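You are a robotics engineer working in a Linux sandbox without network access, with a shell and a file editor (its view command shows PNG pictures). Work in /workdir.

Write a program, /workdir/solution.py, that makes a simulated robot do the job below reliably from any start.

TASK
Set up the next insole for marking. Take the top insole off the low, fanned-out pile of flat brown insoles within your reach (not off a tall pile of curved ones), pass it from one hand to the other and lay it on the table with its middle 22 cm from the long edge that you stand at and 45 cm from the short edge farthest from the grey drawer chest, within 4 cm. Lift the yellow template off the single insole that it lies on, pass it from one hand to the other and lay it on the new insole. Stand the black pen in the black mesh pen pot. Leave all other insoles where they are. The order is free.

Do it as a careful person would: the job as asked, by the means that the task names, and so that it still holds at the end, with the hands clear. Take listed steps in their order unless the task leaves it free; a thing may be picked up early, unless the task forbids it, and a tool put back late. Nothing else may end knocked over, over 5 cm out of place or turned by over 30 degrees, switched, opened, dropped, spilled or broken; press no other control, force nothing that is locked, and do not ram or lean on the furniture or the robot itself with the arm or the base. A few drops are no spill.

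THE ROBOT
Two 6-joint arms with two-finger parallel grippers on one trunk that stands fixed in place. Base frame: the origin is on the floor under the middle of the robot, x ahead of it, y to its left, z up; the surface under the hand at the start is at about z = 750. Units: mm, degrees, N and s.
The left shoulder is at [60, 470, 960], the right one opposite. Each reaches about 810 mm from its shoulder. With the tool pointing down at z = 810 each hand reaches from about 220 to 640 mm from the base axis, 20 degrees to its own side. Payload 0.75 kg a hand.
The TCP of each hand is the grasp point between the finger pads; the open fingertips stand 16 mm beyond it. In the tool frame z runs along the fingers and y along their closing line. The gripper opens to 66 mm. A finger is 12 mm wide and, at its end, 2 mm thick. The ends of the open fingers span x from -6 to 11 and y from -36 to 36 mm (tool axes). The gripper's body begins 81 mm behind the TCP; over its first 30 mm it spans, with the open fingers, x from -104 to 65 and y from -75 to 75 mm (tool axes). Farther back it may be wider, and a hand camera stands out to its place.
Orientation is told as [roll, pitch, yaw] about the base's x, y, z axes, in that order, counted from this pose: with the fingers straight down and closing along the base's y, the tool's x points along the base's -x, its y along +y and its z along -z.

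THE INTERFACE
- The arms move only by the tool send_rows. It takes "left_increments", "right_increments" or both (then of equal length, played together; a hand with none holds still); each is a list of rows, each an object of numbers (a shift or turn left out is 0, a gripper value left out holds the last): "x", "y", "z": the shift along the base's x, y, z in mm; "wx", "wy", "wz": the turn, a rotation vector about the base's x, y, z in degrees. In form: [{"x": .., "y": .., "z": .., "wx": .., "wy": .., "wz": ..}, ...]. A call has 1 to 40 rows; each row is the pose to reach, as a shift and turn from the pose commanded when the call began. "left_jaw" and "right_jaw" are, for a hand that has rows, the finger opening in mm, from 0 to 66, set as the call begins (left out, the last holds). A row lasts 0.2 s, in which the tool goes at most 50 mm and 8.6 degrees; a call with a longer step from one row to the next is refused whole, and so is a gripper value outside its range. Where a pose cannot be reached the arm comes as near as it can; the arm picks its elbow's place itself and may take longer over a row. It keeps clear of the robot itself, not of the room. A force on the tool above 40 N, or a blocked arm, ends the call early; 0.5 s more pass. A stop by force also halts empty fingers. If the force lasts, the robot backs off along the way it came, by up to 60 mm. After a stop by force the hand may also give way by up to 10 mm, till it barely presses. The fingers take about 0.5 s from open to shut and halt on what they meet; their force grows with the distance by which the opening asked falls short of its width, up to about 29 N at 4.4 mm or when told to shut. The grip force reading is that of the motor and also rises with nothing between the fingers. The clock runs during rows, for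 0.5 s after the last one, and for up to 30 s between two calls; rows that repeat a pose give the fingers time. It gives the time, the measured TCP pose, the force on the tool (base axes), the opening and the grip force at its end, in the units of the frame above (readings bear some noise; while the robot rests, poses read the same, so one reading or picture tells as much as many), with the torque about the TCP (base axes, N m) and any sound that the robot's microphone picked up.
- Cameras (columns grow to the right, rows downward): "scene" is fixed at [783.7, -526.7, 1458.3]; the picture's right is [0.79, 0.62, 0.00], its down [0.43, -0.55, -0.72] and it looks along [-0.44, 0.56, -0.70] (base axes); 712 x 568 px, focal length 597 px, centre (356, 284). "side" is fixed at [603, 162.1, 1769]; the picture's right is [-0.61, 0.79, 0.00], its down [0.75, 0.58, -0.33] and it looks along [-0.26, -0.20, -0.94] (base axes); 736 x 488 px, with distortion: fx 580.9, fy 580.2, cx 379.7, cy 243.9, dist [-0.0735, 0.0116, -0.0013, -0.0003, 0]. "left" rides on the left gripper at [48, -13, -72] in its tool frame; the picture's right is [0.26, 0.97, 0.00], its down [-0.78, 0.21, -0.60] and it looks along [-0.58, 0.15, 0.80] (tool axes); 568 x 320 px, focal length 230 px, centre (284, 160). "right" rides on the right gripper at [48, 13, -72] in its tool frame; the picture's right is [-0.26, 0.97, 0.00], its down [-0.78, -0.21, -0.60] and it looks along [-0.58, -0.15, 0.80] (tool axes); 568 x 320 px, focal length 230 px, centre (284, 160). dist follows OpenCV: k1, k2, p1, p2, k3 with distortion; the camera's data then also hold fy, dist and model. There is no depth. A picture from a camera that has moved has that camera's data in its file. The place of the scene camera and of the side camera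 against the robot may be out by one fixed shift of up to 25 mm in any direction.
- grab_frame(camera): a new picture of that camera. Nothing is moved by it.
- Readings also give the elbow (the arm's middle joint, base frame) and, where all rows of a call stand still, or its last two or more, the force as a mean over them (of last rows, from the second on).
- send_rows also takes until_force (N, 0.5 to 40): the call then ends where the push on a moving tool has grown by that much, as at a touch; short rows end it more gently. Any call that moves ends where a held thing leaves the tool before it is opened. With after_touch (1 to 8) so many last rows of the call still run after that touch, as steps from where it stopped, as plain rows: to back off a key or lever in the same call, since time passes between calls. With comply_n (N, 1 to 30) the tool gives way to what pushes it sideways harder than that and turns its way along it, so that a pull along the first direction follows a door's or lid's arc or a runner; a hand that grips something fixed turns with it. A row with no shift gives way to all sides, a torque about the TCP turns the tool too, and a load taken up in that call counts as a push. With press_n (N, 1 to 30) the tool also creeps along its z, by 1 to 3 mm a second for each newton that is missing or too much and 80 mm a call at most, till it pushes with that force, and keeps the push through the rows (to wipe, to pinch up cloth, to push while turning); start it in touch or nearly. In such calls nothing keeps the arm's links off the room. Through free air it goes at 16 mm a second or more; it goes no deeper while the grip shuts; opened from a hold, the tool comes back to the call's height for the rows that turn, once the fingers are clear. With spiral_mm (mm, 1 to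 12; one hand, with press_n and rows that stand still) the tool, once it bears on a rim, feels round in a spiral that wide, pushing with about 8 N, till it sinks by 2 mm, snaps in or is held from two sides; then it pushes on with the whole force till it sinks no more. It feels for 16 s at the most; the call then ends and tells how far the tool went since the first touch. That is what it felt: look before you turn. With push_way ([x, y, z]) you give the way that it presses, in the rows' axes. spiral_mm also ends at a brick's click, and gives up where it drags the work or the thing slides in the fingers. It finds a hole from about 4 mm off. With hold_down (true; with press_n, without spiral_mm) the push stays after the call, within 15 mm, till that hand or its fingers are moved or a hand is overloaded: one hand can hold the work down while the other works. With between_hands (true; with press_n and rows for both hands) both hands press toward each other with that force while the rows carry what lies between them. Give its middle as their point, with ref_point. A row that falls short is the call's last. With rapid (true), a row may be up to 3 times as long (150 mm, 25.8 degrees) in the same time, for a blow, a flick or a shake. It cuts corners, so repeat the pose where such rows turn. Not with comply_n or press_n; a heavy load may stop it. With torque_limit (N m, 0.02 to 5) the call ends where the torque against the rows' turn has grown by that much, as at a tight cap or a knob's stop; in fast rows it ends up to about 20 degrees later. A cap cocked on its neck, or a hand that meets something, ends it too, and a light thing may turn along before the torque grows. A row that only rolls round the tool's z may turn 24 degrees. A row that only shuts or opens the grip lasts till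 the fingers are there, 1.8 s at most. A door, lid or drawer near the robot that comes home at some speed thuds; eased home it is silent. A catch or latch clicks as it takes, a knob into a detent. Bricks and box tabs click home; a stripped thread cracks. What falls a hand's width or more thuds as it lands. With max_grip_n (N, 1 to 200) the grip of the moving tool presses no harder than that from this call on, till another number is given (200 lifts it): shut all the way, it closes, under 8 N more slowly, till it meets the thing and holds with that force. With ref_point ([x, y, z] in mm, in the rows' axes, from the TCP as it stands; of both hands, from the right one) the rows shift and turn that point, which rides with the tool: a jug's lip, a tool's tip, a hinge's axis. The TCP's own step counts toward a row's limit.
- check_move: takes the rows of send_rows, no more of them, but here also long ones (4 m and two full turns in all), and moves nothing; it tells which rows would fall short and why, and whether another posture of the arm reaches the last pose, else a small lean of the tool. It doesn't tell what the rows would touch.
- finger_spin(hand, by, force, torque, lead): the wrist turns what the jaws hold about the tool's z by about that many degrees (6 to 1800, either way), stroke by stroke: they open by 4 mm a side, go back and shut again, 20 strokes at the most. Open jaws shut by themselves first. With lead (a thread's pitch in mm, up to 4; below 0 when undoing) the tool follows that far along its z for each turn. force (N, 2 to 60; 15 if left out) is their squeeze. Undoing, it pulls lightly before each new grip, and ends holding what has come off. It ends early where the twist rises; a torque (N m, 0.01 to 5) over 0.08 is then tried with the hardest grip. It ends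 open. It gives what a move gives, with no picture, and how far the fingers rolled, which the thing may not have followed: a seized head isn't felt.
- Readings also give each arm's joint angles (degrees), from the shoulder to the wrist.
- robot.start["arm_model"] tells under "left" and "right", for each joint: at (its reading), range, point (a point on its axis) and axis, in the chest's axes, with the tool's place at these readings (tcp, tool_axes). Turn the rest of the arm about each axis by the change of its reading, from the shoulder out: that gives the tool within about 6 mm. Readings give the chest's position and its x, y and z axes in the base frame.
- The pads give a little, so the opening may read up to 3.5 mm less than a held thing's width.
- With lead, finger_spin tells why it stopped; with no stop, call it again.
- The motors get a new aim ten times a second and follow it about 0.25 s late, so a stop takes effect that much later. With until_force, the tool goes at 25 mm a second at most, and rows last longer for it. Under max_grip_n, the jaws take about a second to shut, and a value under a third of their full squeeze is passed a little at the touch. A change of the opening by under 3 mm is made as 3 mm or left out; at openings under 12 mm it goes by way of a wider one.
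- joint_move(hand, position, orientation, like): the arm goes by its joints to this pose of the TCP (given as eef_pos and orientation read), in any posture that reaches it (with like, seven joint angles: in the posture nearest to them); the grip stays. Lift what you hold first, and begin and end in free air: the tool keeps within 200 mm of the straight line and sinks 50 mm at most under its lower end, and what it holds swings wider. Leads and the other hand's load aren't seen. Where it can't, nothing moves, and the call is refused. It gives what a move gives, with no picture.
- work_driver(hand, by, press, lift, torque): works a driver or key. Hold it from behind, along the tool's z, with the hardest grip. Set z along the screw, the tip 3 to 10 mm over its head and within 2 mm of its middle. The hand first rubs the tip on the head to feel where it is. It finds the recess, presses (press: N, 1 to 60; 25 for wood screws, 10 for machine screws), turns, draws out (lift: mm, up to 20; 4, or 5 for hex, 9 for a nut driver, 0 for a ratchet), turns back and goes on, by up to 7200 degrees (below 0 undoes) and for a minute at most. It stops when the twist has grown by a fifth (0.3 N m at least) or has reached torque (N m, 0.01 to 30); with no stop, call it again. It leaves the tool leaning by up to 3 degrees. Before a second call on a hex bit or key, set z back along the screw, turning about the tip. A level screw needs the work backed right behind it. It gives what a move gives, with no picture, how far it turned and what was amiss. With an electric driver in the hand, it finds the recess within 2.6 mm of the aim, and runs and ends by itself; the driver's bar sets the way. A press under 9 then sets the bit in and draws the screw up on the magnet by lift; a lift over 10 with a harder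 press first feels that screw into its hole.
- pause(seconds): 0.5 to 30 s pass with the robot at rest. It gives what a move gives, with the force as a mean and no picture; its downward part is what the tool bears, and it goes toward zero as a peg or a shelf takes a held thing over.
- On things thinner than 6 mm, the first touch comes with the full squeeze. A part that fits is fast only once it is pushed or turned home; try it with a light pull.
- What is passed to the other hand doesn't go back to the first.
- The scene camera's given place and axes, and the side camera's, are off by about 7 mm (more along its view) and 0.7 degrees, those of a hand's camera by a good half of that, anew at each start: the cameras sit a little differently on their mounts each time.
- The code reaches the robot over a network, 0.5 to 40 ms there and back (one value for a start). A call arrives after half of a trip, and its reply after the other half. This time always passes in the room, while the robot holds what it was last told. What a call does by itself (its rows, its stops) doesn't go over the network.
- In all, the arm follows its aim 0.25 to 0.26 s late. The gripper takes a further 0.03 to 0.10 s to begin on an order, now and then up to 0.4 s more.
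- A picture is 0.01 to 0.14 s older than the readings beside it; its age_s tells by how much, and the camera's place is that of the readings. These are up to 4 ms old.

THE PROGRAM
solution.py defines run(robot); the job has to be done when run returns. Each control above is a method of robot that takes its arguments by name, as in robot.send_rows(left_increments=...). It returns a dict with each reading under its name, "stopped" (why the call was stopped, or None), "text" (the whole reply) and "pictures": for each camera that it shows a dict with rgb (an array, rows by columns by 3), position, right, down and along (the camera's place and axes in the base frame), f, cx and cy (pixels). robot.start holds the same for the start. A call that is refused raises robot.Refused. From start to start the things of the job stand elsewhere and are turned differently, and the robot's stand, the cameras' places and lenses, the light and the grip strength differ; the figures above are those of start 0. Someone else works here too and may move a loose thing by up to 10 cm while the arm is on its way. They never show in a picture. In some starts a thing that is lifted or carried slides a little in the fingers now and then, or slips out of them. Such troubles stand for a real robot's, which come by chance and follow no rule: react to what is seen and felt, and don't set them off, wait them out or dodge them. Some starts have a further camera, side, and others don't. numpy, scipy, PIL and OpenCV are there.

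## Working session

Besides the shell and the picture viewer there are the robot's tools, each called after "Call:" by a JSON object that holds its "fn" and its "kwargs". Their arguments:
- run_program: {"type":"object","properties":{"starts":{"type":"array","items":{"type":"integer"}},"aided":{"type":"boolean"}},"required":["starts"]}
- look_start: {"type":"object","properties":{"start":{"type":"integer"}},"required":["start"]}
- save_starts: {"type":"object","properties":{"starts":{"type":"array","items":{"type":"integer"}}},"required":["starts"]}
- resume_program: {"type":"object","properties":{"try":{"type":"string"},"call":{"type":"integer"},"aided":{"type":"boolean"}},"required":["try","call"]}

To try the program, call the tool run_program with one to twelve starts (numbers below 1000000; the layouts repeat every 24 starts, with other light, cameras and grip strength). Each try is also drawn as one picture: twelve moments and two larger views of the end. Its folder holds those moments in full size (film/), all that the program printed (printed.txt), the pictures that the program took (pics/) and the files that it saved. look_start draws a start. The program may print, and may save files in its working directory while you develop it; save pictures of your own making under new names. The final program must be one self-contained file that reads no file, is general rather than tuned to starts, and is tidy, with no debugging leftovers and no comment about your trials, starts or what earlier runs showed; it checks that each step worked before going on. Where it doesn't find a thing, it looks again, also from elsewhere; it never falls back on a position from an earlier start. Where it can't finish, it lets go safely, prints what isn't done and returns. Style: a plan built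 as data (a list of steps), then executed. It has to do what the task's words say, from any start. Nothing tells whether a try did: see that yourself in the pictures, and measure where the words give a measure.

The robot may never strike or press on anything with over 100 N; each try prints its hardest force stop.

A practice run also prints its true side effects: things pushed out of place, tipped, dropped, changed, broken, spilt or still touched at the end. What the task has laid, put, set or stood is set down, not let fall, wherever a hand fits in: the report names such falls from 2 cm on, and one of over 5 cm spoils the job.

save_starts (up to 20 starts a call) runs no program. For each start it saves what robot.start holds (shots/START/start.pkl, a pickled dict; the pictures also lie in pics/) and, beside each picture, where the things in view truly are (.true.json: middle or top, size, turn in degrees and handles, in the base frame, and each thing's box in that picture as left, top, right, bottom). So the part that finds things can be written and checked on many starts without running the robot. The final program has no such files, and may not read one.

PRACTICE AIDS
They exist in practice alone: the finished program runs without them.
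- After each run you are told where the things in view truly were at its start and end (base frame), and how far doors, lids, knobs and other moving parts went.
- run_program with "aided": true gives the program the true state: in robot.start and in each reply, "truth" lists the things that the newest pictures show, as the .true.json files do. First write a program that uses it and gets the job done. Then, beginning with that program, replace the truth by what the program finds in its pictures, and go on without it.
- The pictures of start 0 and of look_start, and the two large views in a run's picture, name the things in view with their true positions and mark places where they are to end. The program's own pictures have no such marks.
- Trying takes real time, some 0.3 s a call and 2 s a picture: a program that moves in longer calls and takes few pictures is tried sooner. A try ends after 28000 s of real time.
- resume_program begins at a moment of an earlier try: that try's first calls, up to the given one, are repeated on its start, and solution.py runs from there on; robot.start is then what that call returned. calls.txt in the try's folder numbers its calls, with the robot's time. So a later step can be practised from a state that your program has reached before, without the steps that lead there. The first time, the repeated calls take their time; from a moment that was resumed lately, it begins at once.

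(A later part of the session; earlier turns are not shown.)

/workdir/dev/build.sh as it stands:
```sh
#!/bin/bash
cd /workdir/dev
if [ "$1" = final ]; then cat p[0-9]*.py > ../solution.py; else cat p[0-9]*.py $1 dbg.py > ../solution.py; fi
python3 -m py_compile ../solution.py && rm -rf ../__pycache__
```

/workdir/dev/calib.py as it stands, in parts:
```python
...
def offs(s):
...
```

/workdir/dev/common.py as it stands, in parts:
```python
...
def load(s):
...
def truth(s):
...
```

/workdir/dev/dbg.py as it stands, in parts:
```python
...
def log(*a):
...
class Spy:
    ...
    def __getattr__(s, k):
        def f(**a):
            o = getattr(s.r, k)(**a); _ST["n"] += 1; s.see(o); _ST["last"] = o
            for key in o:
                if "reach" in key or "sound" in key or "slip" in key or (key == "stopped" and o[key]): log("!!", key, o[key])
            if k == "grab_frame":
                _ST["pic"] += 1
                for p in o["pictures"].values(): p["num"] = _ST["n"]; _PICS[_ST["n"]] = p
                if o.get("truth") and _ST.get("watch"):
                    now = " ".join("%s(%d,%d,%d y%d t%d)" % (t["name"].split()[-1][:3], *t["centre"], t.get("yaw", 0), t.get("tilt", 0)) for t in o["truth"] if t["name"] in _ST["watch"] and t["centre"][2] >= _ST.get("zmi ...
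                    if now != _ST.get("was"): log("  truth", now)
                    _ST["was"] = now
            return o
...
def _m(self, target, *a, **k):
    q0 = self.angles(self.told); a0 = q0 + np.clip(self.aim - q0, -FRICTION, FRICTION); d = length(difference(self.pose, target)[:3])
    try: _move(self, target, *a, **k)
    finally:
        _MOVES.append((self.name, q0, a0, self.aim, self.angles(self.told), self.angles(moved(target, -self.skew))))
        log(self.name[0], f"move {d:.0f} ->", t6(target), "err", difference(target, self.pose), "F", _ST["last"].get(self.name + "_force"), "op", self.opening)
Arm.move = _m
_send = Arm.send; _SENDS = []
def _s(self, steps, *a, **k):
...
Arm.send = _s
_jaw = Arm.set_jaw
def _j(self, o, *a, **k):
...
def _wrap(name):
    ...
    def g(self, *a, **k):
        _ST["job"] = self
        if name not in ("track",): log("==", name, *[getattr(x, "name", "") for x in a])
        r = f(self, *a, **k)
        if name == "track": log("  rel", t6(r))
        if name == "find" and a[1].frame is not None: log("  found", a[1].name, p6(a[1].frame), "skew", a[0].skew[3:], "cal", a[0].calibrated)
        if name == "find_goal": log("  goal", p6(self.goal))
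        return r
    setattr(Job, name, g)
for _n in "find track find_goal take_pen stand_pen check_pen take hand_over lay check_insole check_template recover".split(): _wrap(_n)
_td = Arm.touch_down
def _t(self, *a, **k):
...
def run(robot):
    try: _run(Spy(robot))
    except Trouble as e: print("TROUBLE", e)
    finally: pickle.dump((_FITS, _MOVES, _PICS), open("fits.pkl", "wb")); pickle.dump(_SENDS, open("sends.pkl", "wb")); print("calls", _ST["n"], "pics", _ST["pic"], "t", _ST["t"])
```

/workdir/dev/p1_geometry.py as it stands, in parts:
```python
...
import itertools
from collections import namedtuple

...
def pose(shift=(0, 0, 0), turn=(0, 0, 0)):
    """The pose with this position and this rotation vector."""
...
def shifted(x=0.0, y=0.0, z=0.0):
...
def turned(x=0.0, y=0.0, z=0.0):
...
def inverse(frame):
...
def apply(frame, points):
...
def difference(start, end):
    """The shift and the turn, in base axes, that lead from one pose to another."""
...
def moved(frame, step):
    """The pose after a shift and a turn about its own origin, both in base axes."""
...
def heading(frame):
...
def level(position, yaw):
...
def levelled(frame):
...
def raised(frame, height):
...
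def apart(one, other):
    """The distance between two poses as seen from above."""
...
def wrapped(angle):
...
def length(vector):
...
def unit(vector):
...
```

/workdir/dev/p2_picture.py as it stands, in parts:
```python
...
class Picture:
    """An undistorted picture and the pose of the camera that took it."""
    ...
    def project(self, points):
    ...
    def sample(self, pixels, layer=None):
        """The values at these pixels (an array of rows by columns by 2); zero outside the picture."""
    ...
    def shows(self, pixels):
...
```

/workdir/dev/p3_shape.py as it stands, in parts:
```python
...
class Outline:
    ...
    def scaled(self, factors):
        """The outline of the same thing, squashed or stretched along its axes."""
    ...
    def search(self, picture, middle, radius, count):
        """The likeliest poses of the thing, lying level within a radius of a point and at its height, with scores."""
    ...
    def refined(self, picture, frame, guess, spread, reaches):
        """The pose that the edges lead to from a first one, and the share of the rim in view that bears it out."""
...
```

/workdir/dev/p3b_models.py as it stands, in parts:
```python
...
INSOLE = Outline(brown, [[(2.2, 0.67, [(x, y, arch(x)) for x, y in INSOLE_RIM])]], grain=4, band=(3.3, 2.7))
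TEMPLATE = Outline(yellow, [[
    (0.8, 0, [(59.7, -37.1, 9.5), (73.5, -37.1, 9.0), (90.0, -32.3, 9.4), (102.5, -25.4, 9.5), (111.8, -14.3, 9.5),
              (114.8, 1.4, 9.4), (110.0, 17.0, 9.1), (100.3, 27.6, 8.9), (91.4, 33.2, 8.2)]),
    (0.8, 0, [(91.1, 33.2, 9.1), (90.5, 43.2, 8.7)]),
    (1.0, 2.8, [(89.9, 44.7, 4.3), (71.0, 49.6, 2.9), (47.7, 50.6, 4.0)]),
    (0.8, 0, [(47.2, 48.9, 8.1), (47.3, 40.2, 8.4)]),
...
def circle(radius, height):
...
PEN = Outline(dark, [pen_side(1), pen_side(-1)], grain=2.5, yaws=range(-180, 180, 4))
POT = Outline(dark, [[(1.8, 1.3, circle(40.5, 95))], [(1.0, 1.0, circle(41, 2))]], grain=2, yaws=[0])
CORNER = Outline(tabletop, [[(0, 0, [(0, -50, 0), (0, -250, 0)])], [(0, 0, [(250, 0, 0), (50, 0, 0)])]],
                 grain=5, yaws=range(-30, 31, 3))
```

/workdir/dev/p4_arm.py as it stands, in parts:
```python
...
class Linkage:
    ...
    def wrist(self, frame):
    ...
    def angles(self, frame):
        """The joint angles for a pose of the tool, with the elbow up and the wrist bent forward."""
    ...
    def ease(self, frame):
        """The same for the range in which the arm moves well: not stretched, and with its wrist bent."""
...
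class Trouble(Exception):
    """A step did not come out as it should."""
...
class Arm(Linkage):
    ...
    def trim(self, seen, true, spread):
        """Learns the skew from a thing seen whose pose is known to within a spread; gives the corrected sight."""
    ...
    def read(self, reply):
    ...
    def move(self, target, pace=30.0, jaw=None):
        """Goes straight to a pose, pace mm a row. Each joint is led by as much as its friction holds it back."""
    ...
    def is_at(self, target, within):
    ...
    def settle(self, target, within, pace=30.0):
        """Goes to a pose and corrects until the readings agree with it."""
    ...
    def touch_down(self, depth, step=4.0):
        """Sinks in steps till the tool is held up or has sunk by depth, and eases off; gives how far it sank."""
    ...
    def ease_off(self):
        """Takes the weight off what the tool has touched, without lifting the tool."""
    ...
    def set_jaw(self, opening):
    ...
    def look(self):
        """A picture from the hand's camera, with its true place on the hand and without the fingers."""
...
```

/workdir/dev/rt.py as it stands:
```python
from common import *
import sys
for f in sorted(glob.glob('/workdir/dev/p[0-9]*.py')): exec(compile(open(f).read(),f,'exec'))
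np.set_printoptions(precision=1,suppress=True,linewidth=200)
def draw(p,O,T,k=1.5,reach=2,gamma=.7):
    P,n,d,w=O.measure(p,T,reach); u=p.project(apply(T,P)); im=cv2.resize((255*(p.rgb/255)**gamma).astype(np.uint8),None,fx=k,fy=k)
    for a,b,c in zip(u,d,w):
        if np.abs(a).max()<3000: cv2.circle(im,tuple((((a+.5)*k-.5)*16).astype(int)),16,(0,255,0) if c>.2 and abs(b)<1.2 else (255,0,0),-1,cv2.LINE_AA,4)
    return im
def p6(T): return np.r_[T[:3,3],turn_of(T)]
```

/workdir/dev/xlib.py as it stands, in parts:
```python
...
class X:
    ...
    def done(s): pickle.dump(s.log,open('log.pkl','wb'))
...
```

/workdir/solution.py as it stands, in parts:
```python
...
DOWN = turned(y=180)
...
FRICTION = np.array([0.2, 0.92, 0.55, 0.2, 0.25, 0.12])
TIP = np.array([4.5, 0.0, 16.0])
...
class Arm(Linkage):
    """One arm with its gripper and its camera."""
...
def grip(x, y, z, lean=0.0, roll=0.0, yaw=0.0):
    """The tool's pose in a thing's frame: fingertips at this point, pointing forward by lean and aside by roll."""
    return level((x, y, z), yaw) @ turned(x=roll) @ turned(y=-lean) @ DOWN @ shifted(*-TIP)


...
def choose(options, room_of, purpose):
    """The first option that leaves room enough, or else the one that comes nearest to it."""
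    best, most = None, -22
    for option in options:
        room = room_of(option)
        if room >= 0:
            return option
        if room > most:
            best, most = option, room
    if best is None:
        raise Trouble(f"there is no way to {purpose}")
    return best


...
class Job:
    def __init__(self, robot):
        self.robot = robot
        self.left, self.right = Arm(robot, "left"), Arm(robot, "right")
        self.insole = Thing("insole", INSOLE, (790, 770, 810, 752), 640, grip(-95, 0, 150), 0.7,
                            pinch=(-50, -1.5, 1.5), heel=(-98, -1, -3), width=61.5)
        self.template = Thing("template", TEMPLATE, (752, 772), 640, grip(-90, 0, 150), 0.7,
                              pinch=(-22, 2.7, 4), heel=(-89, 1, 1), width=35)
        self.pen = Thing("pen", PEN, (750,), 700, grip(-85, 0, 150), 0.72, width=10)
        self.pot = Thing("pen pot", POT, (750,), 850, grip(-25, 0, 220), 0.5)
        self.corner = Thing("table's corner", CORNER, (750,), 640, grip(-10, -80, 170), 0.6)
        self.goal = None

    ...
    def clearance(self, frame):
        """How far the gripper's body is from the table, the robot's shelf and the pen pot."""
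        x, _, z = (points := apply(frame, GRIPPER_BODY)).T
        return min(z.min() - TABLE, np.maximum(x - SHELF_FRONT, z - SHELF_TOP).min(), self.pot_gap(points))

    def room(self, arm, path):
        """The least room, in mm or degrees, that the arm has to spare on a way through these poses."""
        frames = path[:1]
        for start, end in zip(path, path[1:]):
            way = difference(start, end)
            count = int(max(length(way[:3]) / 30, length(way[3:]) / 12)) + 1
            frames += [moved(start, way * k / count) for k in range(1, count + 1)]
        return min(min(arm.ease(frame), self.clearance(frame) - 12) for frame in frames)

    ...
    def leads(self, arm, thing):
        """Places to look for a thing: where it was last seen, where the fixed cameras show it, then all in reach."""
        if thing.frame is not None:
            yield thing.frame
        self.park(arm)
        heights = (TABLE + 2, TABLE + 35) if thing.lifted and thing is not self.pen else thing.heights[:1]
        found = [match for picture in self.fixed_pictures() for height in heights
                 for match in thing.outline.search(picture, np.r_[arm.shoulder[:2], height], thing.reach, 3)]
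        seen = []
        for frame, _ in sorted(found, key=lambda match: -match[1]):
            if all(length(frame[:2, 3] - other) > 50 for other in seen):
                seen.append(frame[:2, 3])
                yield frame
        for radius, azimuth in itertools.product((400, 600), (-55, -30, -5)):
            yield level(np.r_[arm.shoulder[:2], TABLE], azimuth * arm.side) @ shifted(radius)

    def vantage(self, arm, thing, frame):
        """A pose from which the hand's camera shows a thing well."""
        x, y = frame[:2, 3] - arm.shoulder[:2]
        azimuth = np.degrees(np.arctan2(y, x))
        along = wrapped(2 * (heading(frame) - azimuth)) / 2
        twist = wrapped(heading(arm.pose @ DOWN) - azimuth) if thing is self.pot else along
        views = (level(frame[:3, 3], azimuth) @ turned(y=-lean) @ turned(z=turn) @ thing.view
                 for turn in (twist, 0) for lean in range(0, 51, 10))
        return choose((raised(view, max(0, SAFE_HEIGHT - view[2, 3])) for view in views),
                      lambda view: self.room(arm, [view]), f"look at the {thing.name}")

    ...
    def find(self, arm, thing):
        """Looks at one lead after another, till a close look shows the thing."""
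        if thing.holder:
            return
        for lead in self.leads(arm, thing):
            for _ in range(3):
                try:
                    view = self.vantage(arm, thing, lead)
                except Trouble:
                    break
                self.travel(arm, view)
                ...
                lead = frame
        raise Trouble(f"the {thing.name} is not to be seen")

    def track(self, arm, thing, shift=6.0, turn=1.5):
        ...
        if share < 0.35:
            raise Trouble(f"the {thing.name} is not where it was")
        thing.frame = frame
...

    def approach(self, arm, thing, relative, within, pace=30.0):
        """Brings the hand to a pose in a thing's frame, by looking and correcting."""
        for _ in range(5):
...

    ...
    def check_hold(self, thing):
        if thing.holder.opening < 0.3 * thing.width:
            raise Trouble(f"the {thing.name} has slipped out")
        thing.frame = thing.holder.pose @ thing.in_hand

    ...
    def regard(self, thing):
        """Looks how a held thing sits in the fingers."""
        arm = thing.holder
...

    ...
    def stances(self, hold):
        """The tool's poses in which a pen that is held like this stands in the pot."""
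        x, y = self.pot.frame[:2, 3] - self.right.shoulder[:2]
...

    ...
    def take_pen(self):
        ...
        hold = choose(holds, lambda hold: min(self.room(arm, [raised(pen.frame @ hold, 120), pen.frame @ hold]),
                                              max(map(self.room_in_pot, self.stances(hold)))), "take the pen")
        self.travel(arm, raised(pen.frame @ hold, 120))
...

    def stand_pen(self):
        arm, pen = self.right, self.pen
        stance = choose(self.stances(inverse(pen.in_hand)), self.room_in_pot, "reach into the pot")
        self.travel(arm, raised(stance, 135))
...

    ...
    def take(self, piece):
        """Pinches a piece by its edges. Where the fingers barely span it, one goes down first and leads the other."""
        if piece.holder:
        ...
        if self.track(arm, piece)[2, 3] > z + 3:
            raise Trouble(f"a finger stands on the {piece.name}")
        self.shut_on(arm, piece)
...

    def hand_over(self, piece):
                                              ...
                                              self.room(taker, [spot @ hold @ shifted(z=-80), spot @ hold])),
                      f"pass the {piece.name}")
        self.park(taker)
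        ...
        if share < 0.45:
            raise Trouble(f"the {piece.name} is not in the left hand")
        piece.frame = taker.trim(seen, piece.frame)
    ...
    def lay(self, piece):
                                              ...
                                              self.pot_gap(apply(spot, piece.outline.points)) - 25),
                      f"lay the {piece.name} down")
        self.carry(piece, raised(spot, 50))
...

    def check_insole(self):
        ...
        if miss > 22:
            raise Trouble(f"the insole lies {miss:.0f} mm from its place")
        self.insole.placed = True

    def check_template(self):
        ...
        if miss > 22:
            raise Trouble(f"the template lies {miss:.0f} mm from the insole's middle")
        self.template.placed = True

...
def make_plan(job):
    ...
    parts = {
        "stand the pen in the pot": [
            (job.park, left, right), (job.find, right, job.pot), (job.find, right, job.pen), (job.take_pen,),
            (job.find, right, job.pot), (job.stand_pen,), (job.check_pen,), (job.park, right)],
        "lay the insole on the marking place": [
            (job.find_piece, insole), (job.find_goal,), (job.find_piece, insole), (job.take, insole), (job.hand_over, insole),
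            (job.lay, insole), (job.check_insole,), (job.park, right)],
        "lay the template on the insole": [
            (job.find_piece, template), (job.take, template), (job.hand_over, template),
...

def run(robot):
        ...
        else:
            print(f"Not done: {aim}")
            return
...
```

```bash
cd /workdir/dev; cat > p5_job.py <<'EOF'


# ---------------------------------------------------------------- the job

TABLE = 750.0
MARKING_PLACE = (220.0, -450.0, 0.0)
POT_RADIUS, POT_HEIGHT, PEN_LENGTH = 41.0, 98.0, 150.0
SHELF_FRONT, SHELF_TOP = 180.0, 833.0
SAFE_HEIGHT = TABLE + 165
ANY = 999.0


def grip(x, y, z, lean=0.0, roll=0.0):
    """The tool's pose in a thing's frame: fingertips at this point, pointing forward by lean and aside by roll."""
    return shifted(x, y, z) @ turned(x=roll) @ turned(y=-lean) @ DOWN @ shifted(*-TIP)


def box(*spans):
    axes = [np.linspace(low, high, int((high - low) / 30) + 2) for low, high in spans]
    return np.stack(np.meshgrid(*axes), -1).reshape(-1, 3)


GRIPPER_BODY = np.vstack([box((-20, 20), (-45, 45), (-60, -30)), box((-30, 26), (-78, 78), (-100, -68)),
                          box((45, 67), (-24, 24), (-95, -73)), box((-108, -55), (-22, 22), (-140, -92)),
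                          box((-40, 40), (-40, 40), (-220, -100))])


def choose(options, room_of, purpose):
    """The first option that leaves room enough, or else the one that comes nearest to it."""
    best, most = None, -22
    for option in options:
        room = room_of(option)
        if room >= 0:
            return option
        if room > most:
            best, most = option, room
    if best is None:
        raise Trouble(f"there is no way to {purpose}")
    return best


@dataclass(eq=False)
class Thing:
    """A thing of the job: how to look for it and to hold it, and what is known of it."""
    name: str
    outline: Outline
    heights: tuple          # at which it may lie, the likeliest first
    reach: float            # from the shoulder, within which it is looked for
    view: np.ndarray        # the tool's pose, in its frame, for a good look
    enough: float           # the share of its outline that proves it found
    plumb: float = ANY      # how nearly level it lies
    width: float = 0.0      # where the fingers take it
    held: tuple = ()        # the least and the most that the fingers open when they have it
    pinch: tuple = ()       # where it is taken from above, and how high a finger beside it may stand
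    heel: tuple = ()        # where it is taken from the other hand
    frame: np.ndarray = None
    origin: np.ndarray = None
    in_hand: np.ndarray = None
    holder: Arm = None
    passed: bool = False
    placed: bool = False

    def fit(self, picture, guess, shift=6.0, turn=1.5):
        squeeze = np.clip(self.holder.opening / self.width, 0.5, 1) if self.holder and self.outline is INSOLE else 1
        return self.outline.scaled((squeeze ** -0.11, squeeze, 1)).fit(picture, guess, shift, turn)

    def best_match(self, picture, lead):
        """The pose near a lead at which the outline fits a picture best, and how well."""
        matches = [match for height in self.heights
                   for match in self.outline.search(picture, np.r_[lead[:2, 3], height], 140, 2)]
        guesses = [lead] + [frame for frame, _ in sorted(matches, key=lambda match: -match[1])[:3]]
        if self.width:
            guesses += [guess @ turned(z=180) for guess in guesses[:2]]
        return max((self.fit(picture, guess, 15, 4) for guess in guesses), key=lambda match: match[1])


class Job:
    def __init__(self, robot):
        self.robot = robot
        self.left, self.right = Arm(robot, "left"), Arm(robot, "right")
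        self.insole = Thing("insole", INSOLE, (790, 770, 810, 752), 640, grip(-95, 0, 150), 0.78, plumb=1.0,
                            width=61.5, held=(28, 46.5), pinch=(-50, -2.5, 6.3), heel=(-98, -1, -3))
        self.template = Thing("template", TEMPLATE, (752, 772), 640, grip(-90, 0, 150), 0.7,
                              width=35, held=(25, 44), pinch=(-22, 2.7, 9), heel=(-89, 1, 1))
        self.pen = Thing("pen", PEN, (750,), 700, grip(-85, 0, 150), 0.72, width=10, held=(4, 14))
        self.pot = Thing("pen pot", POT, (750,), 850, grip(-25, 0, 220), 0.5, plumb=1.2)
        self.corner = Thing("table's corner", CORNER, (750,), 640, grip(-10, -80, 170), 0.6, plumb=1.2)
        self.goal = None

    # ------------------------------------------------------------ choosing ways

    def pot_gap(self, points):
        if self.pot.frame is None:
            return np.inf
        top = TABLE + (PEN_LENGTH + 30 if self.pen.placed else POT_HEIGHT)
        return np.maximum(length(points[:, :2] - self.pot.frame[:2, 3]) - POT_RADIUS, points[:, 2] - top).min()

    def clearance(self, frame):
        """How far the gripper's body is from the table, the robot's shelf and the pen pot."""
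        x, _, z = (points := apply(frame, GRIPPER_BODY)).T
        return min(z.min() - TABLE, np.maximum(x - SHELF_FRONT, z - SHELF_TOP).min(), self.pot_gap(points))

    def room(self, arm, path):
        """The least room, in mm or degrees, that the arm has to spare on a way through these poses."""
        frames = path[:1]
        for start, end in zip(path, path[1:]):
            way = difference(start, end)
            count = int(max(length(way[:3]) / 30, length(way[3:]) / 12)) + 1
            frames += [moved(start, way * k / count) for k in range(1, count + 1)]
        return min(min(arm.ease(frame), self.clearance(frame) - 12) for frame in frames)

    def travel(self, arm, target, jaw=None):
        """Goes to a pose in free air, by a detour if the straight way is tight."""
        start = arm.pose
        ample = min(self.room(arm, [start]), self.room(arm, [target]), 0) - 6
        detours = ([], [raised(start, 60)], [raised(start, 60), raised(target, 60)], [arm.home])
        for stop in max(detours, key=lambda stops: min(self.room(arm, [start, *stops, target]), ample)):
            arm.move(stop)
        arm.move(target, jaw=jaw)

    def park(self, *arms):
        for arm in arms:
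            if not arm.is_at(arm.home, 25):
                self.travel(arm, arm.home)

    # ------------------------------------------------------------ finding things

    def check_camera(self, arm):
        """Shows the hand's camera its fingers against the table, till it is known how the camera sits."""
        for azimuth, radius in ((-45, 480), (-30, 520), (-60, 480), (-15, 450)):
            if arm.mount_share < 0.8:
                self.travel(arm, level(arm.shoulder, azimuth * arm.side) @ shifted(radius) @ DOWN, jaw=66)
                arm.look()
        if arm.mount_share < 0.5:
            raise Trouble(f"the {arm.name} camera does not show the fingers")

    def fixed_picture(self, name):
        return Picture(self.robot.grab_frame(camera=name)["pictures"][name])

    def leads(self, arm, thing):
        """Places to look for a thing: where it was last seen, where the fixed cameras show it, then all in reach."""
        if thing.frame is not None:
            yield thing.frame
        self.park(arm)
        pictures = [self.fixed_picture(name) for name in ("side", "scene") if name in self.robot.start["pictures"]]
        heights = thing.heights[:1] if thing.origin is None else thing.heights
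        found = [match for picture in pictures for height in heights
                 for match in thing.outline.search(picture, np.r_[arm.shoulder[:2], height], thing.reach, 3)]
        seen = []
        for frame, _ in sorted(found, key=lambda match: -match[1]):
            if len(seen) < 5 and all(apart(frame, other) > 50 for other in seen):
                seen.append(frame)
                yield frame
        for radius, azimuth in itertools.product((400, 600), (-55, -30, -5)):
            yield level(np.r_[arm.shoulder[:2], TABLE], azimuth * arm.side) @ shifted(radius)

    def vantage(self, arm, thing, frame):
        """A pose from which the hand's camera shows a thing well."""
        x, y = frame[:2, 3] - arm.shoulder[:2]
        azimuth = np.degrees(np.arctan2(y, x))
        along = wrapped(2 * (heading(frame) - azimuth)) / 2
        twist = wrapped(heading(arm.pose @ DOWN) - azimuth) if thing is self.pot else along
        views = (level(frame[:3, 3], azimuth) @ turned(y=-lean) @ turned(z=turn) @ thing.view
                 for turn in (twist, 0) for lean in range(0, 51, 10))
        return choose((raised(view, max(0, SAFE_HEIGHT - view[2, 3])) for view in views),
                      lambda view: self.room(arm, [view]), f"look at the {thing.name}")

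    def note(self, arm, thing, seen):
        """Takes a sight of a thing for its pose; one that lies level also tells how the hand is tilted."""
        thing.frame = arm.trim(seen, levelled(seen), (ANY, ANY, ANY, thing.plumb, thing.plumb, ANY))

    def find(self, arm, thing):
        """Looks at one lead after another, till a close look shows the thing."""
        if thing.holder:
            return
        for lead in self.leads(arm, thing):
            for _ in range(3):
                try:
                    view = self.vantage(arm, thing, lead)
                except Trouble:
                    break
                self.travel(arm, view)
                frame, share = thing.best_match(arm.look(), lead)
                if share < 0.65 * thing.enough:
                    break
                if share > thing.enough and apart(frame, lead) < 45:
                    return self.note(arm, thing, frame)
                lead = frame
        raise Trouble(f"the {thing.name} is not to be seen")

    def track(self, arm, thing, shift=6.0, turn=1.5):
        """Takes a new look at a thing that should be where it was last seen; gives the fingertips in its frame."""
        frame, share = thing.fit(arm.look(), thing.frame, shift, turn)
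        if share < 0.35:
            raise Trouble(f"the {thing.name} is not where it was")
        thing.frame = frame
        return inverse(frame) @ arm.pose @ shifted(*TIP)

    def approach(self, arm, thing, relative, within, pace=30.0, turn=1.5):
        """Brings the hand to a pose in a thing's frame, by looking and correcting."""
        for _ in range(4):
            arm.move(thing.frame @ relative, pace)
            tips = self.track(arm, thing, 6, turn)
            if arm.is_at(thing.frame @ relative, within):
                break
        return tips

    def find_goal(self):
        """Measures the marking place off from the table's near corner on the left, along the table's edges."""
        if self.goal is not None:
            return
        arm, corner = self.left, self.corner
        self.find(arm, corner)
        overview = self.fixed_picture("scene")
        for guess, _ in CORNER.search(overview, np.r_[corner.frame[:2, 3], TABLE], 70, 1):
            edges, share = CORNER.refined(overview, guess, guess, (10, 10, 1, 0.2, 0.2, 4), (6, 4, 3, 2, 2))
            if share > 0.45:
                true = level(corner.frame[:3, 3], heading(edges))
                corner.frame = arm.trim(corner.frame, true, (ANY, ANY, ANY, ANY, ANY, 0.5))
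        eye = (arm.pose @ arm.mount)[:3, 3]
        ray = corner.frame[:3, 3] - eye
        self.goal = level(eye + ray * (TABLE - eye[2]) / ray[2], heading(corner.frame)) @ shifted(*MARKING_PLACE)

    # ------------------------------------------------------------ holding things

    def shut_on(self, arm, thing):
        arm.set_jaw(0)
        if not thing.held[0] < arm.opening < thing.held[1]:
            raise Trouble(f"the {arm.name} hand has not got the {thing.name} alone")
        thing.holder, thing.in_hand, thing.placed = arm, inverse(arm.pose) @ thing.frame, False
        if thing.origin is None:
            thing.origin = thing.frame

    def check_hold(self, thing):
        if thing.holder.opening < 0.3 * thing.width:
            raise Trouble(f"the {thing.name} has slipped out")
        thing.frame = thing.holder.pose @ thing.in_hand

    def carry(self, thing, target, pace=30.0):
        thing.holder.move(target @ inverse(thing.in_hand), pace)
        self.check_hold(thing)

    def regard(self, thing, turn):
        """Looks how a held thing sits in the fingers."""
        arm = thing.holder
        picture = arm.look()
        frame, share = thing.fit(picture, arm.pose @ thing.in_hand, 6, turn)
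        if share > 0.6:
            thing.frame, thing.in_hand = frame, inverse(arm.pose) @ frame

    def withdraw(self, arm):
        """Draws the open fingers back along their length, then up."""
        arm.move(arm.pose @ shifted(z=-50), 8)
        arm.move(raised(arm.pose, max(60, SAFE_HEIGHT - 40 - arm.pose[2, 3])))

    def let_go(self, thing, depth):
        """Lowers a thing till something bears it, and leaves it there."""
        arm = thing.holder
        sunk = arm.touch_down(depth)
        self.check_hold(thing)
        arm.set_jaw(min(66, thing.width + 35))
        thing.holder = None
        self.withdraw(arm)

    # ------------------------------------------------------------ the pen

    def stances(self, hold):
        """The tool's poses in which a pen that is held like this stands in the pot."""
        x, y = self.pot.frame[:2, 3] - self.right.shoulder[:2]
        azimuth = np.degrees(np.arctan2(y, x))
        end = 0 if hold[0, 3] < 0 else 180
        for tilt, turn in itertools.product((10, 18, 25), (140, 130, 150, 115, 100, -140, -125, -110)):
            tip = level(self.pot.frame[:3, 3], azimuth + turn) @ shifted(0.45 * tilt, 0, 3)
            yield tip @ turned(y=90 - tilt) @ level((-PEN_LENGTH / 2, 0, -5), end) @ hold

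    def room_in_pot(self, stance):
        return self.room(self.right, [raised(stance, 130), stance, stance @ shifted(z=-50)])

    def take_pen(self):
        arm, pen = self.right, self.pen
        if pen.holder:
            return
        pen.frame = levelled(pen.frame)
        holds = [turned(z=end) @ grip(-52, 0, 0, lean) for end in (0, 180) for lean in (15, 25, 5, -5)]
        hold = choose(holds, lambda hold: min(self.room(arm, [raised(pen.frame @ hold, 120), pen.frame @ hold]),
                                              max(map(self.room_in_pot, self.stances(hold)))), "take the pen")
        self.travel(arm, raised(pen.frame @ hold, 120))
        self.track(arm, pen, 6, 0.5)
        self.approach(arm, pen, raised(hold, 45), 6, turn=0.5)
        arm.move(pen.frame @ raised(hold, 14), 10, jaw=36)
        self.track(arm, pen, (3, 3, 3), 0.5)
        arm.move(pen.frame @ raised(hold, 6), 5)
        arm.touch_down(20)
        self.shut_on(arm, pen)
        self.carry(pen, raised(pen.frame, 25), 8)
        self.carry(pen, raised(pen.frame, 130))

    def stand_pen(self):
        arm, pen, pot = self.right, self.pen, self.pot
        stance = choose(self.stances(inverse(pen.in_hand)), self.room_in_pot, "reach into the pot")
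        stance = inverse(pot.frame) @ stance
        views = [raised(pot.frame @ stance, up) @ shifted(0, aside, -back)
                 for back, aside in ((130, 50), (130, -50), (100, 70), (100, -70), (60, 100), (60, -100))
                 for up in (100, 130)]
        self.travel(arm, choose(views, lambda view: self.room(arm, [view]), "look at the pen pot"))
        self.check_hold(pen)
        seen, share = pot.best_match(arm.look(), pot.frame)
        if share < 0.4 or apart(seen, pot.frame) > 40:
            raise Trouble("the pen pot is not where it was")
        before = pot.frame
        self.note(arm, pot, seen)
        stance = shifted(*pot.frame[:2, 3] - before[:2, 3]) @ before @ stance
        arm.move(raised(stance, 135))
        arm.settle(raised(stance, 120), 4, 10)
        self.check_hold(pen)
        pot.fit(arm.look(), pot.frame)
        arm.move(raised(stance, 14), 10)
        self.check_hold(pen)
        pot.fit(arm.look(), pot.frame)
        self.let_go(pen, 32)
        pen.placed = True

    def check_pen(self):
        """Looks into the pot for something much darker than its floor."""
        arm, pot = self.right, self.pot
        self.find(arm, pot)
        picture = arm.look()
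        space = np.zeros_like(picture.usable)
        rings = picture.project(apply(pot.frame, circle(36, 3) + circle(36, POT_HEIGHT) + circle(47, 130)))
        cv2.fillConvexPoly(space, cv2.convexHull(rings.round().astype(np.int32)), 1)
        light = cv2.medianBlur(picture.rgb.mean(-1).astype(np.uint8), 7)
        floor = np.median(picture.sample(picture.project(apply(pot.frame, [circle(22, 3)])), light))
        self.pen.placed = light[(space & picture.usable) > 0].min(initial=255) < 0.47 * floor
        if not self.pen.placed:
            self.pen.frame = None
            raise Trouble("the pen is not in the pot")

    # ------------------------------------------------------------ the insole and the template

    def hand_for(self, piece):
        return self.right if piece.passed else self.left

    def find_piece(self, piece):
        self.find(self.hand_for(piece), piece)

    def line_up(self, arm, piece, y):
        """Brings the fingertips to y in a piece's frame; by the shoulder's swing if it can, which sticks the least."""
        across = piece.frame[:3, 1]
        swing = unit(np.cross((0, 0, 1), arm.wrist(arm.pose)))
        way = swing / (swing @ across) if abs(swing @ across) > 0.5 else across
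        for _ in range(4):
            tips = self.track(arm, piece)
            if abs(y - tips[1, 3]) < 0.9:
                break
            arm.move(shifted(*way * (y - tips[1, 3])) @ arm.pose, 5)
        return inverse(piece.frame) @ arm.pose @ shifted(*TIP)

    def take(self, piece):
        """Pinches a piece by its edges. Where the fingers barely span it, one goes down first and leads the other."""
        if piece.holder:
            return
        arm, (x, y, highest) = self.hand_for(piece), piece.pinch
        aside, roll = (-3, 7.5) if piece.width > 55 else (0, 0)
        self.travel(arm, piece.frame @ grip(x, y + aside, 55, -5, roll), jaw=min(66, piece.width + 16))
        self.track(arm, piece)
        tips = self.approach(arm, piece, grip(x, y + aside, 27, -5, roll), 5)
        for height, across in ((17, y + aside), (10, y)):
            arm.move(raised(arm.pose, height - tips[2, 3]), 5)
            tips = self.line_up(arm, piece, across)
        if roll and piece.frame[2, 3] < TABLE + 15:
            arm.move(piece.frame @ grip(x, y, 5, -5), 5)
            tips = self.track(arm, piece)
        arm.touch_down(apply(tips, [(0, side * arm.opening / 2, 0) for side in (-1, 1)])[:, 2].max() - 3, 3)
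        tips = self.track(arm, piece)
        if apply(tips, [(0, side * arm.opening / 2, 0) for side in (-1, 1)])[:, 2].max() > highest:
            raise Trouble(f"a finger stands on the {piece.name}")
        self.shut_on(arm, piece)
        self.carry(piece, raised(piece.frame, 25), 8)

    def hand_over(self, piece):
        if piece.passed:
            return
        giver, taker, hold = self.left, self.right, grip(*piece.heel, 45)
        height = max(piece.frame[2, 3] - 3, TABLE + 62)
        forward = max(self.goal[0, 3] - 140, SHELF_FRONT + 240)
        spots = [level((forward, self.goal[1, 3] + aside, height), yaw)
                 for aside in range(75, 300, 15) for yaw in (20, 10)]
        self.regard(piece, 4)
        spot = choose(spots, lambda spot: min(self.room(giver, [spot @ inverse(piece.in_hand)]) - 8,
                                              self.room(taker, [spot @ hold @ shifted(z=-80), spot @ hold])),
                      f"pass the {piece.name}")
        self.park(taker)
        self.carry(piece, raised(piece.frame, max(0, height + 8 - piece.frame[2, 3])), 15)
        self.carry(piece, raised(spot, 8))
        giver.settle(spot @ inverse(piece.in_hand), 4)
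        self.check_hold(piece)
        self.regard(piece, 4)
        taker.move(shifted(-20, -70, 40) @ piece.frame @ hold @ shifted(z=-90), jaw=66)
        taker.move(raised(piece.frame @ hold @ shifted(z=-80), 10))
        seen, share = piece.fit(taker.look(), piece.frame, 12, 3)
        if share < 0.45:
            raise Trouble(f"the {piece.name} is not in the left hand")
        piece.frame = taker.trim(seen, piece.frame, (10, 8, 6, 2.5, 2.5, 3))
        self.approach(taker, piece, hold @ shifted(z=-28), 6, turn=0.7)
        self.approach(taker, piece, hold, 5, 8, turn=0.2)
        self.shut_on(taker, piece)
        piece.passed = True
        giver.set_jaw(66)
        giver.move(shifted(5, 0, 25) @ giver.pose, 6)
        giver.move(shifted(10, 60, 80) @ giver.pose)
        self.park(giver)

    def lay(self, piece):
        arm = piece.holder
        self.regard(piece, 2)
        if piece is self.insole:
            spots = [self.goal @ level((x, y, 0), yaw) for x, y in ((-4, 0), (-4, 14), (-15, 0))
                     for yaw in (5, 12, -5, 20, -15, 30, -30, 45, 60, 75)]
        else:
            spots = [raised(levelled(self.insole.frame), 5)]
        spot = choose(spots, lambda spot: min(self.room(arm, [raised(spot, 4) @ inverse(piece.in_hand)]),
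                                              self.pot_gap(apply(spot, piece.outline.points)) - 25),
                      f"lay the {piece.name} down")
        self.carry(piece, raised(piece.frame, max(0, spot[2, 3] + 45 - piece.frame[2, 3])), 15)
        self.carry(piece, raised(spot, 50))
        if piece is self.template:
            seen, share = self.insole.fit(arm.look(), self.insole.frame, 10, 2)
            if share < 0.45:
                raise Trouble("the insole is not where it was")
            spot = level(np.r_[seen[:2, 3], spot[2, 3]], heading(seen))
        self.carry(piece, raised(spot, 25), 10)
        self.regard(piece, 2)
        self.carry(piece, raised(spot, 12), 6)
        self.let_go(piece, 32)

    def check_insole(self):
        self.find(self.right, self.insole)
        miss = apart(self.insole.frame, self.goal)
        self.insole.placed = miss < 25
        if not self.insole.placed:
            raise Trouble(f"the insole lies {miss:.0f} mm from its place")

    def check_template(self):
        self.find(self.right, self.template)
        self.track(self.right, self.insole)
        miss = apart(self.template.frame, self.insole.frame)
        self.template.placed = miss < 18
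        if not self.template.placed:
            raise Trouble(f"the template lies {miss:.0f} mm from the insole's middle")

    # ------------------------------------------------------------ after trouble

    def held_by(self, arm):
        return next((thing for thing in (self.pen, self.insole, self.template) if thing.holder is arm), None)

    def recover(self):
        """Notes what has been lost, lifts what is still held, and takes each empty hand out of the way."""
        for arm in (self.right, self.left):
            with contextlib.suppress(Trouble, self.robot.Refused):
                arm.ease_off()
                arm.set_jaw(None)
                thing = self.held_by(arm)
                if thing and arm.opening < 0.3 * thing.width:
                    below = levelled(arm.pose @ thing.in_hand)
                    thing.frame, thing.holder, thing = raised(below, TABLE - below[2, 3]), None, None
                if thing is self.pen:
                    lowest = apply(arm.pose @ thing.in_hand, PEN.points)[:, 2].min()
                    arm.move(raised(arm.pose, max(0, TABLE + POT_HEIGHT + 30 - lowest)), 10)
                elif thing is None and not arm.is_at(arm.home, 25):
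                    arm.set_jaw(66)
                    if arm.pose[2, 3] < SAFE_HEIGHT - 20:
                        self.withdraw(arm)
                    self.park(arm)

    def put_back(self):
        """Sets down whatever is still held: where it came from, on the marking place, or right below."""
        for arm in (self.right, self.left):
            thing = self.held_by(arm)
            if thing is None:
                continue
            with contextlib.suppress(Trouble, self.robot.Refused):
                hold, below = inverse(thing.in_hand), levelled(arm.pose @ thing.in_hand)
                spots = [spot for spot in (thing.origin, self.goal, raised(below, TABLE - below[2, 3])) if spot is not None]
                spot = choose(spots, lambda spot: self.room(arm, [raised(spot, 60) @ hold, spot @ hold]) + 12,
                              f"put the {thing.name} down")
                self.travel(arm, raised(spot, 130 if thing is self.pen else 60) @ hold)
                self.carry(thing, raised(spot, 25), 10)
                self.let_go(thing, 45)
        self.recover()


# ---------------------------------------------------------------- the plan

Part = namedtuple("Part", "aim thing needs steps")
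ATTEMPTS = 5


def make_plan(job):
    """The parts of the job, each with its steps. A step that is already done is passed over when a part is repeated."""
    left, right, pen, pot, insole, template = job.left, job.right, job.pen, job.pot, job.insole, job.template
    return [
        Part("stand the pen in the pot", pen, None, [
            (job.park, left), (job.check_camera, right), (job.find, right, pot), (job.find, right, pen),
            (job.take_pen,), (job.stand_pen,), (job.check_pen,), (job.park, right)]),
        Part("lay the insole on the marking place", insole, None, [
            (job.check_camera, left), (job.find_goal,), (job.find_piece, insole), (job.take, insole),
            (job.hand_over, insole), (job.lay, insole), (job.check_insole,), (job.park, right)]),
        Part("lay the template on the insole", template, insole, [
            (job.find_piece, template), (job.take, template), (job.hand_over, template),
            (job.lay, template), (job.check_template,), (job.park, right)])]


def run(robot):
    job = Job(robot)
    plan = make_plan(job)
    for part in plan:
        for _ in range(ATTEMPTS):
            if part.thing.placed or part.needs and not part.needs.placed:
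                break
            try:
                for action, *arguments in part.steps:
                    action(*arguments)
            except (Trouble, robot.Refused) as trouble:
                print(f"Trying to {part.aim}: {trouble}")
                job.recover()
        job.put_back()
    undone = [part.aim for part in plan if not part.thing.placed]
    print("Not done: " + "; ".join(undone) if undone else "All done.")
EOF
sed -i 's/^from collections import namedtuple/from collections import namedtuple\nfrom dataclasses import dataclass/' p1_geometry.py
python3 - <<'EOF'
s=open('dbg.py').read()
s=s.replace('''    q0 = self.angles(self.told); a0 = q0 + np.clip(self.aim - q0, -FRICTION, FRICTION); d = length(difference(self.pose, target)[:3])''','''    d = length(difference(self.pose, target)[:3])''')
s=s.replace('''        _MOVES.append((self.name, q0, a0, self.aim, self.angles(self.told), self.angles(moved(target, -self.skew))))\n''','')
a=s.index("_send = Arm.send"); b=s.index("_jaw = Arm.set_jaw")
s=s[:a]+s[b:]
s=s.replace('''; pickle.dump(_SENDS, open("sends.pkl", "wb"))''','')
s=s.replace('''"skew", a[0].skew[3:], "cal", a[0].calibrated)''','''"cal %.2f" % a[0].mount_share)''')
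s=s.replace("hand_over lay check_insole","hand_over lay let_go check_insole")
s=s.replace('''_td = Arm.touch_down''','''_tr = Arm.trim
def _t2(self, seen, true, spread):
    r = _tr(self, seen, true, spread)
    if min(spread) < 100: log("  trim", difference(seen, true), "left", difference(r, true), "skew", self.skew)
    return r
Arm.trim = _t2
_td = Arm.touch_down''')
s=s.replace('''if "reach" in key or "sound" in key or "slip" in key or (key == "stopped" and o[key]): log("!!", key, o[key])''','''if "reach" in key or "sound" in key or "slip" in key or (key == "stopped" and o[key]): log("!!", key, o[key])
            if o.get("stopped"): log("TEXT", o["text"][:300].replace("\\n", " | "))''')
s=s.replace('''for p in o["pictures"].values(): p["num"] = _ST["n"]; _PICS[_ST["n"]] = p''','''for c, p in o["pictures"].items(): p["num"] = _ST["n"]; p["cam"] = c; _PICS[_ST["n"]] = p''')
open('dbg.py','w').write(s)
EOF
./build.sh ""; cat > k2.py <<'EOF'
from rt import *
import calib,time
class Fake:
    def __init__(s,n): s.start=load(n)
for n in range(24):
    J=Job(Fake(n)); T={t['name']:t for t in truth(n)}; o=calib.offs(n); t0=time.time()
    J.pot.frame=level((*T['pen pot']['centre'][:2],750),0); J.pen.frame=level(o+(324,-92,750),117); J.goal=level(o+(470,-50,750),0)
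    arm=J.right; pen=J.pen
    opts=[(e,l) for e in (0,180) for l in (15,25,5,-5)]
    H=lambda x: turned(z=x[0])@grip(-52,0,0,x[1])
    rf=lambda x: min(J.room(arm,[raised(pen.frame@H(x),120),pen.frame@H(x)]),max(map(J.room_in_pot,J.stances(H(x)))))
    x=choose(opts,rf,'x'); st=list(J.stances(H(x))); k=choose(range(len(st)),lambda k:J.room_in_pot(st[k]),'y')
    hv=raised(pen.frame@H(x),155); arm.told=hv
    V=[(b,a,u) for b,a in ((130, 50), (130, -50), (100, 70), (100, -70), (60, 100), (60, -100)) for u in(100,130)]
    f=lambda v:raised(st[k],v[2])@shifted(0,v[1],-v[0]); vv=choose(V,lambda v:J.room(arm,[f(v)]),'v'); v=f(vv)
    class R:
        def grab_frame(s,camera):
            d=dict(Fake(n).start['pictures']['right']); P=v@arm.told_mount; d.update(position=P[:3,3],right=P[:3,0],down=P[:3,1],along=P[:3,2]); return {'pictures':{'right':d}}
    arm.robot=R(); arm.opening=8; p=arm.look(); vis=p.shows(p.project(apply(J.pot.frame,POT.points))[None]).mean()
    out=f"{n} {x} {rf(x):.0f} st{k} {J.room_in_pot(st[k]):.0f} view{vv} {J.room(arm,[v]):.0f} vis{vis:.2f} to {J.room(arm,[hv,v]):.0f} {J.room(arm,[v,raised(st[k],135)]):.0f}"
    J.pen.placed=True
    piece=J.insole; ih=inverse(grip(-50,-2.5,0,-5,7.5)); hold=grip(*piece.heel,45); fw=max(J.goal[0,3]-140,420)
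    sp=[level((fw,J.goal[1,3]+a,812),y) for a in range(75,300,15) for y in (20,10)]
    rf=lambda s:min(J.room(J.left,[s@inverse(ih)])-8,J.room(arm,[s@hold@shifted(z=-80),s@hold]))
    s=choose(sp,rf,'p'); pre=shifted(-20,-70,40)@s@hold@shifted(z=-90)
    out+=f" | meet {(s[:2,3]-o[:2]).round()} {heading(s):.0f} {rf(s):.0f} in {J.room(arm,[arm.home,pre,s@hold@shifted(z=-80)]):.0f}"
    G=lambda y:J.goal@level((*y[0],0),y[1])
    rf=lambda y:min(J.room(arm,[raised(G(y),4)@hold]),J.pot_gap(apply(G(y),INSOLE.points))-25)
    y=choose([(a,b) for a in((-4, 0), (-4, 14), (-15, 0)) for b in(5, 12, -5, 20, -15, 30, -30, 45, 60, 75)],rf,'l'); out+=f" lay {y} {rf(y):.0f} {J.room(arm,[s@hold,raised(G(y),50)@hold]):.0f} out {J.room(arm,[G(y)@hold@shifted(z=-50),raised(G(y)@hold@shifted(z=-50),75)]):.0f}"
    print(out)
EOF
python3 k2.py
```

```text
0 (0, 15) 17 st0 14 view(130, 50, 100) 56 vis0.28 to 45 36 | meet [420.  70.] 10 3 in 25 lay ((-4, 0), 5) 8 7 out 14
1 (0, 15) 17 st0 14 view(130, 50, 100) 50 vis0.28 to 43 45 | meet [370. 115.] 10 1 in 26 lay ((-4, 0), 5) 8 7 out 30
2 (0, 15) 17 st0 14 view(130, 50, 100) 54 vis0.29 to 45 41 | meet [420.  70.] 10 3 in 25 lay ((-4, 0), 5) 8 7 out 14
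3 (0, 15) 17 st0 14 view(130, 50, 100) 40 vis0.33 to 40 40 | meet [420.  70.] 10 3 in 25 lay ((-4, 0), 5) 8 7 out 14
4 (0, 15) 12 st0 14 view(130, 50, 100) 51 vis0.31 to 15 31 | meet [330.  25.] 10 3 in 24 lay ((-4, 0), 5) 8 13 out 15
5 (0, 15) 17 st0 14 view(130, 50, 100) 42 vis0.31 to 42 42 | meet [370. 115.] 10 1 in 26 lay ((-4, 0), 5) 8 7 out 30
6 (0, 15) 17 st0 14 view(130, 50, 100) 55 vis0.33 to 38 35 | meet [370.  70.] 10 3 in 25 lay ((-4, 0), 5) 8 7 out 24
7 (0, 15) 17 st0 14 view(130, 50, 100) 49 vis0.31 to 30 28 | meet [330.  85.] 20 4 in 31 lay ((-4, 0), 5) 8 20 out 21
8 (0, 15) 17 st0 14 view(130, 50, 100) 54 vis0.37 to 50 42 | meet [420. 115.] 10 1 in 26 lay ((-4, 0), 5) 8 7 out 14
9 (0, 15) 17 st0 14 view(130, 50, 100) 49 vis0.25 to 49 46 | meet [420. 175.] 20 3 in 33 lay ((-4, 0), 5) 8 13 out 14
10 (180, 15) 17 st0 14 view(130, 50, 100) 34 vis0.28 to -14 34 | meet [370. 115.] 10 1 in 26 lay ((-4, 0), 5) 8 7 out 30
11 (0, 5) 8 st0 5 view(130, 50, 100) 41 vis0.29 to 40 41 | meet [330. 175.] 10 3 in 24 lay ((-4, 0), 5) 8 15 out 23
12 (0, 15) 15 st0 13 view(130, 50, 100) 46 vis0.39 to 36 23 | meet [330. 130.] 20 0 in 31 lay ((-4, 0), 5) 8 20 out 27
13 (0, 15) 3 st0 14 view(130, 50, 100) 48 vis0.27 to 45 47 | meet [420.  70.] 10 3 in 25 lay ((-4, 0), 5) 8 7 out 14
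14 (0, 5) 3 st0 5 view(130, 50, 100) 51 vis0.31 to -2 34 | meet [330. 130.] 20 2 in 21 lay ((-4, 0), 5) 8 9 out 18
15 (0, 15) 9 st0 14 view(130, 50, 100) 53 vis0.30 to 4 33 | meet [330. 130.] 20 2 in 21 lay ((-4, 0), 5) 8 9 out 18
16 (0, 15) 17 st0 14 view(130, 50, 100) 48 vis0.26 to 38 47 | meet [370.  70.] 10 3 in 25 lay ((-4, 0), 5) 8 7 out 24
17 (0, 15) 12 st0 14 view(130, 50, 100) 53 vis0.29 to 15 33 | meet [330.  25.] 10 3 in 24 lay ((-4, 0), 5) 8 13 out 15
18 (0, -5) -12 st2 -12 view(130, 50, 100) 31 vis0.37 to -8 -11 | meet [330. 130.] 20 2 in 21 lay ((-4, 0), 5) 8 9 out 18
19 (0, 15) 14 st0 14 view(130, 50, 100) 49 vis0.29 to 26 28 | meet [330. 190.] 20 6 in 19 lay ((-4, 0), 5) 8 7 out 23
20 (0, 5) 8 st0 5 view(130, 50, 100) 27 vis0.36 to 27 27 | meet [420. 115.] 10 1 in 26 lay ((-4, 0), 5) 8 7 out 14
21 (0, 15) 1 st0 14 view(130, 50, 100) 54 vis0.37 to 15 42 | meet [330.  25.] 10 3 in 24 lay ((-4, 0), 5) 8 13 out 15
22 (0, 15) 17 st0 14 view(130, 50, 100) 50 vis0.27 to 45 45 | meet [420.  70.] 10 3 in 25 lay ((-4, 0), 5) 8 7 out 14
23 (0, 15) 17 st0 14 view(130, 50, 100) 45 vis0.28 to 45 45 | meet [420.  70.] 10 3 in 25 lay ((-4, 0), 5) 8 7 out 14
```

```bash
cd /workdir/dev; cat > k3.py <<'EOF'
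from rt import *
import calib,time
class Fake:
    def __init__(s,n): s.start=load(n)
V=[(130,50,100,0),(130,120,90,0),(130,-120,90,0),(160,80,80,0),(160,-80,80,0),(180,0,75,0),(130,0,90,15),(130,50,90,15),(110,0,100,25),(90,0,110,30),(130,0,90,20)]
OUT=[]
for n in range(24):
    J=Job(Fake(n)); T={t['name']:t for t in truth(n)}; o=calib.offs(n); t0=time.time()
    J.pot.frame=level((*T['pen pot']['centre'][:2],750),0); J.pen.frame=level(o+(324,-92,750),117); J.goal=level(o+(470,-50,750),0)
    arm=J.right; pen=J.pen
    opts=[(e,l) for e in (0,180) for l in (15,25,5,-5)]
    H=lambda x: turned(z=x[0])@grip(-52,0,0,x[1])
    rf=lambda x: min(J.room(arm,[raised(pen.frame@H(x),120),pen.frame@H(x)]),max(map(J.room_in_pot,J.stances(H(x)))))
    x=choose(opts,rf,'x'); st=list(J.stances(H(x))); k=choose(range(len(st)),lambda k:J.room_in_pot(st[k]),'y'); row=[]
    for b,a,u,t in V:
        v=raised(st[k],u)@shifted(0,a,-b)@turned(y=-t)
        class R:
            def grab_frame(s,camera):
                d=dict(S); P=v@arm.told_mount; d.update(position=P[:3,3],right=P[:3,0],down=P[:3,1],along=P[:3,2]); return {'pictures':{'right':d}}
        S=Fake(n).start['pictures']['right']; arm.robot=R(); arm.opening=8; p=arm.look(); vis=p.shows(p.project(apply(J.pot.frame,POT.points))[None]).mean()
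        row.append((vis*100,J.room(arm,[v]),apply(v@inverse(H(x)),PEN.points)[:,2].min()-750))
    OUT.append(row)
OUT=np.array(OUT)
for i,v in enumerate(V): print(v,OUT[:,i].min(0),np.median(OUT[:,i],0))
EOF
python3 k3.py
```

```text
(130, 50, 100, 0) [ 24.6  26.7 119.2] [ 29.8  49.1 162.8]
(130, 120, 90, 0) [  0.   13.3 109.2] [  1.6  38.2 152.8]
(130, -120, 90, 0) [ 21.4 -25.8 109.2] [ 34.5  31.4 152.8]
(160, 80, 80, 0) [ 15.9  20.1 101.8] [ 26.6  43.5 155.5]
(160, -80, 80, 0) [ 21.4  14.6 101.8] [ 32.1  39.5 155.5]
(180, 0, 75, 0) [28.6 27.2 98.6] [ 40.9  45.9 158.9]
(130, 0, 90, 15) [ 39.7  27.4 115.7] [ 56.   50.7 159.5]
(130, 50, 90, 15) [ 32.5  30.9 115.7] [ 41.7  52.9 159.5]
(110, 0, 100, 25) [ 42.1  22.2 132.5] [ 76.2  50.7 169.9]
(90, 0, 110, 30) [ 40.5   0.5 146.2] [ 77.4  48.2 177.1]
(130, 0, 90, 20) [ 43.7  27.9 119.6] [ 74.2  51.7 163.5]
```

```bash
cd /workdir/dev; python3 - <<'EOF'
s=open('p5_job.py').read()
a=s.index("        stance = inverse(pot.frame) @ stance\n"); b=s.index("        self.travel(arm, choose(views, lambda view: self.room(arm, [view]), \"look at the pen pot\"))")
s=s[:a]+'''        views = [raised(stance, 100) @ shifted(z=-back) @ turned(y=-pitch) for back in (135, 100) for pitch in (22, 12)]
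'''+s[b:]
s=s.replace("@ before @ stance","@ stance")
open('p5_job.py','w').write(s)
EOF
./build.sh ""
```

```text
(no output)
```

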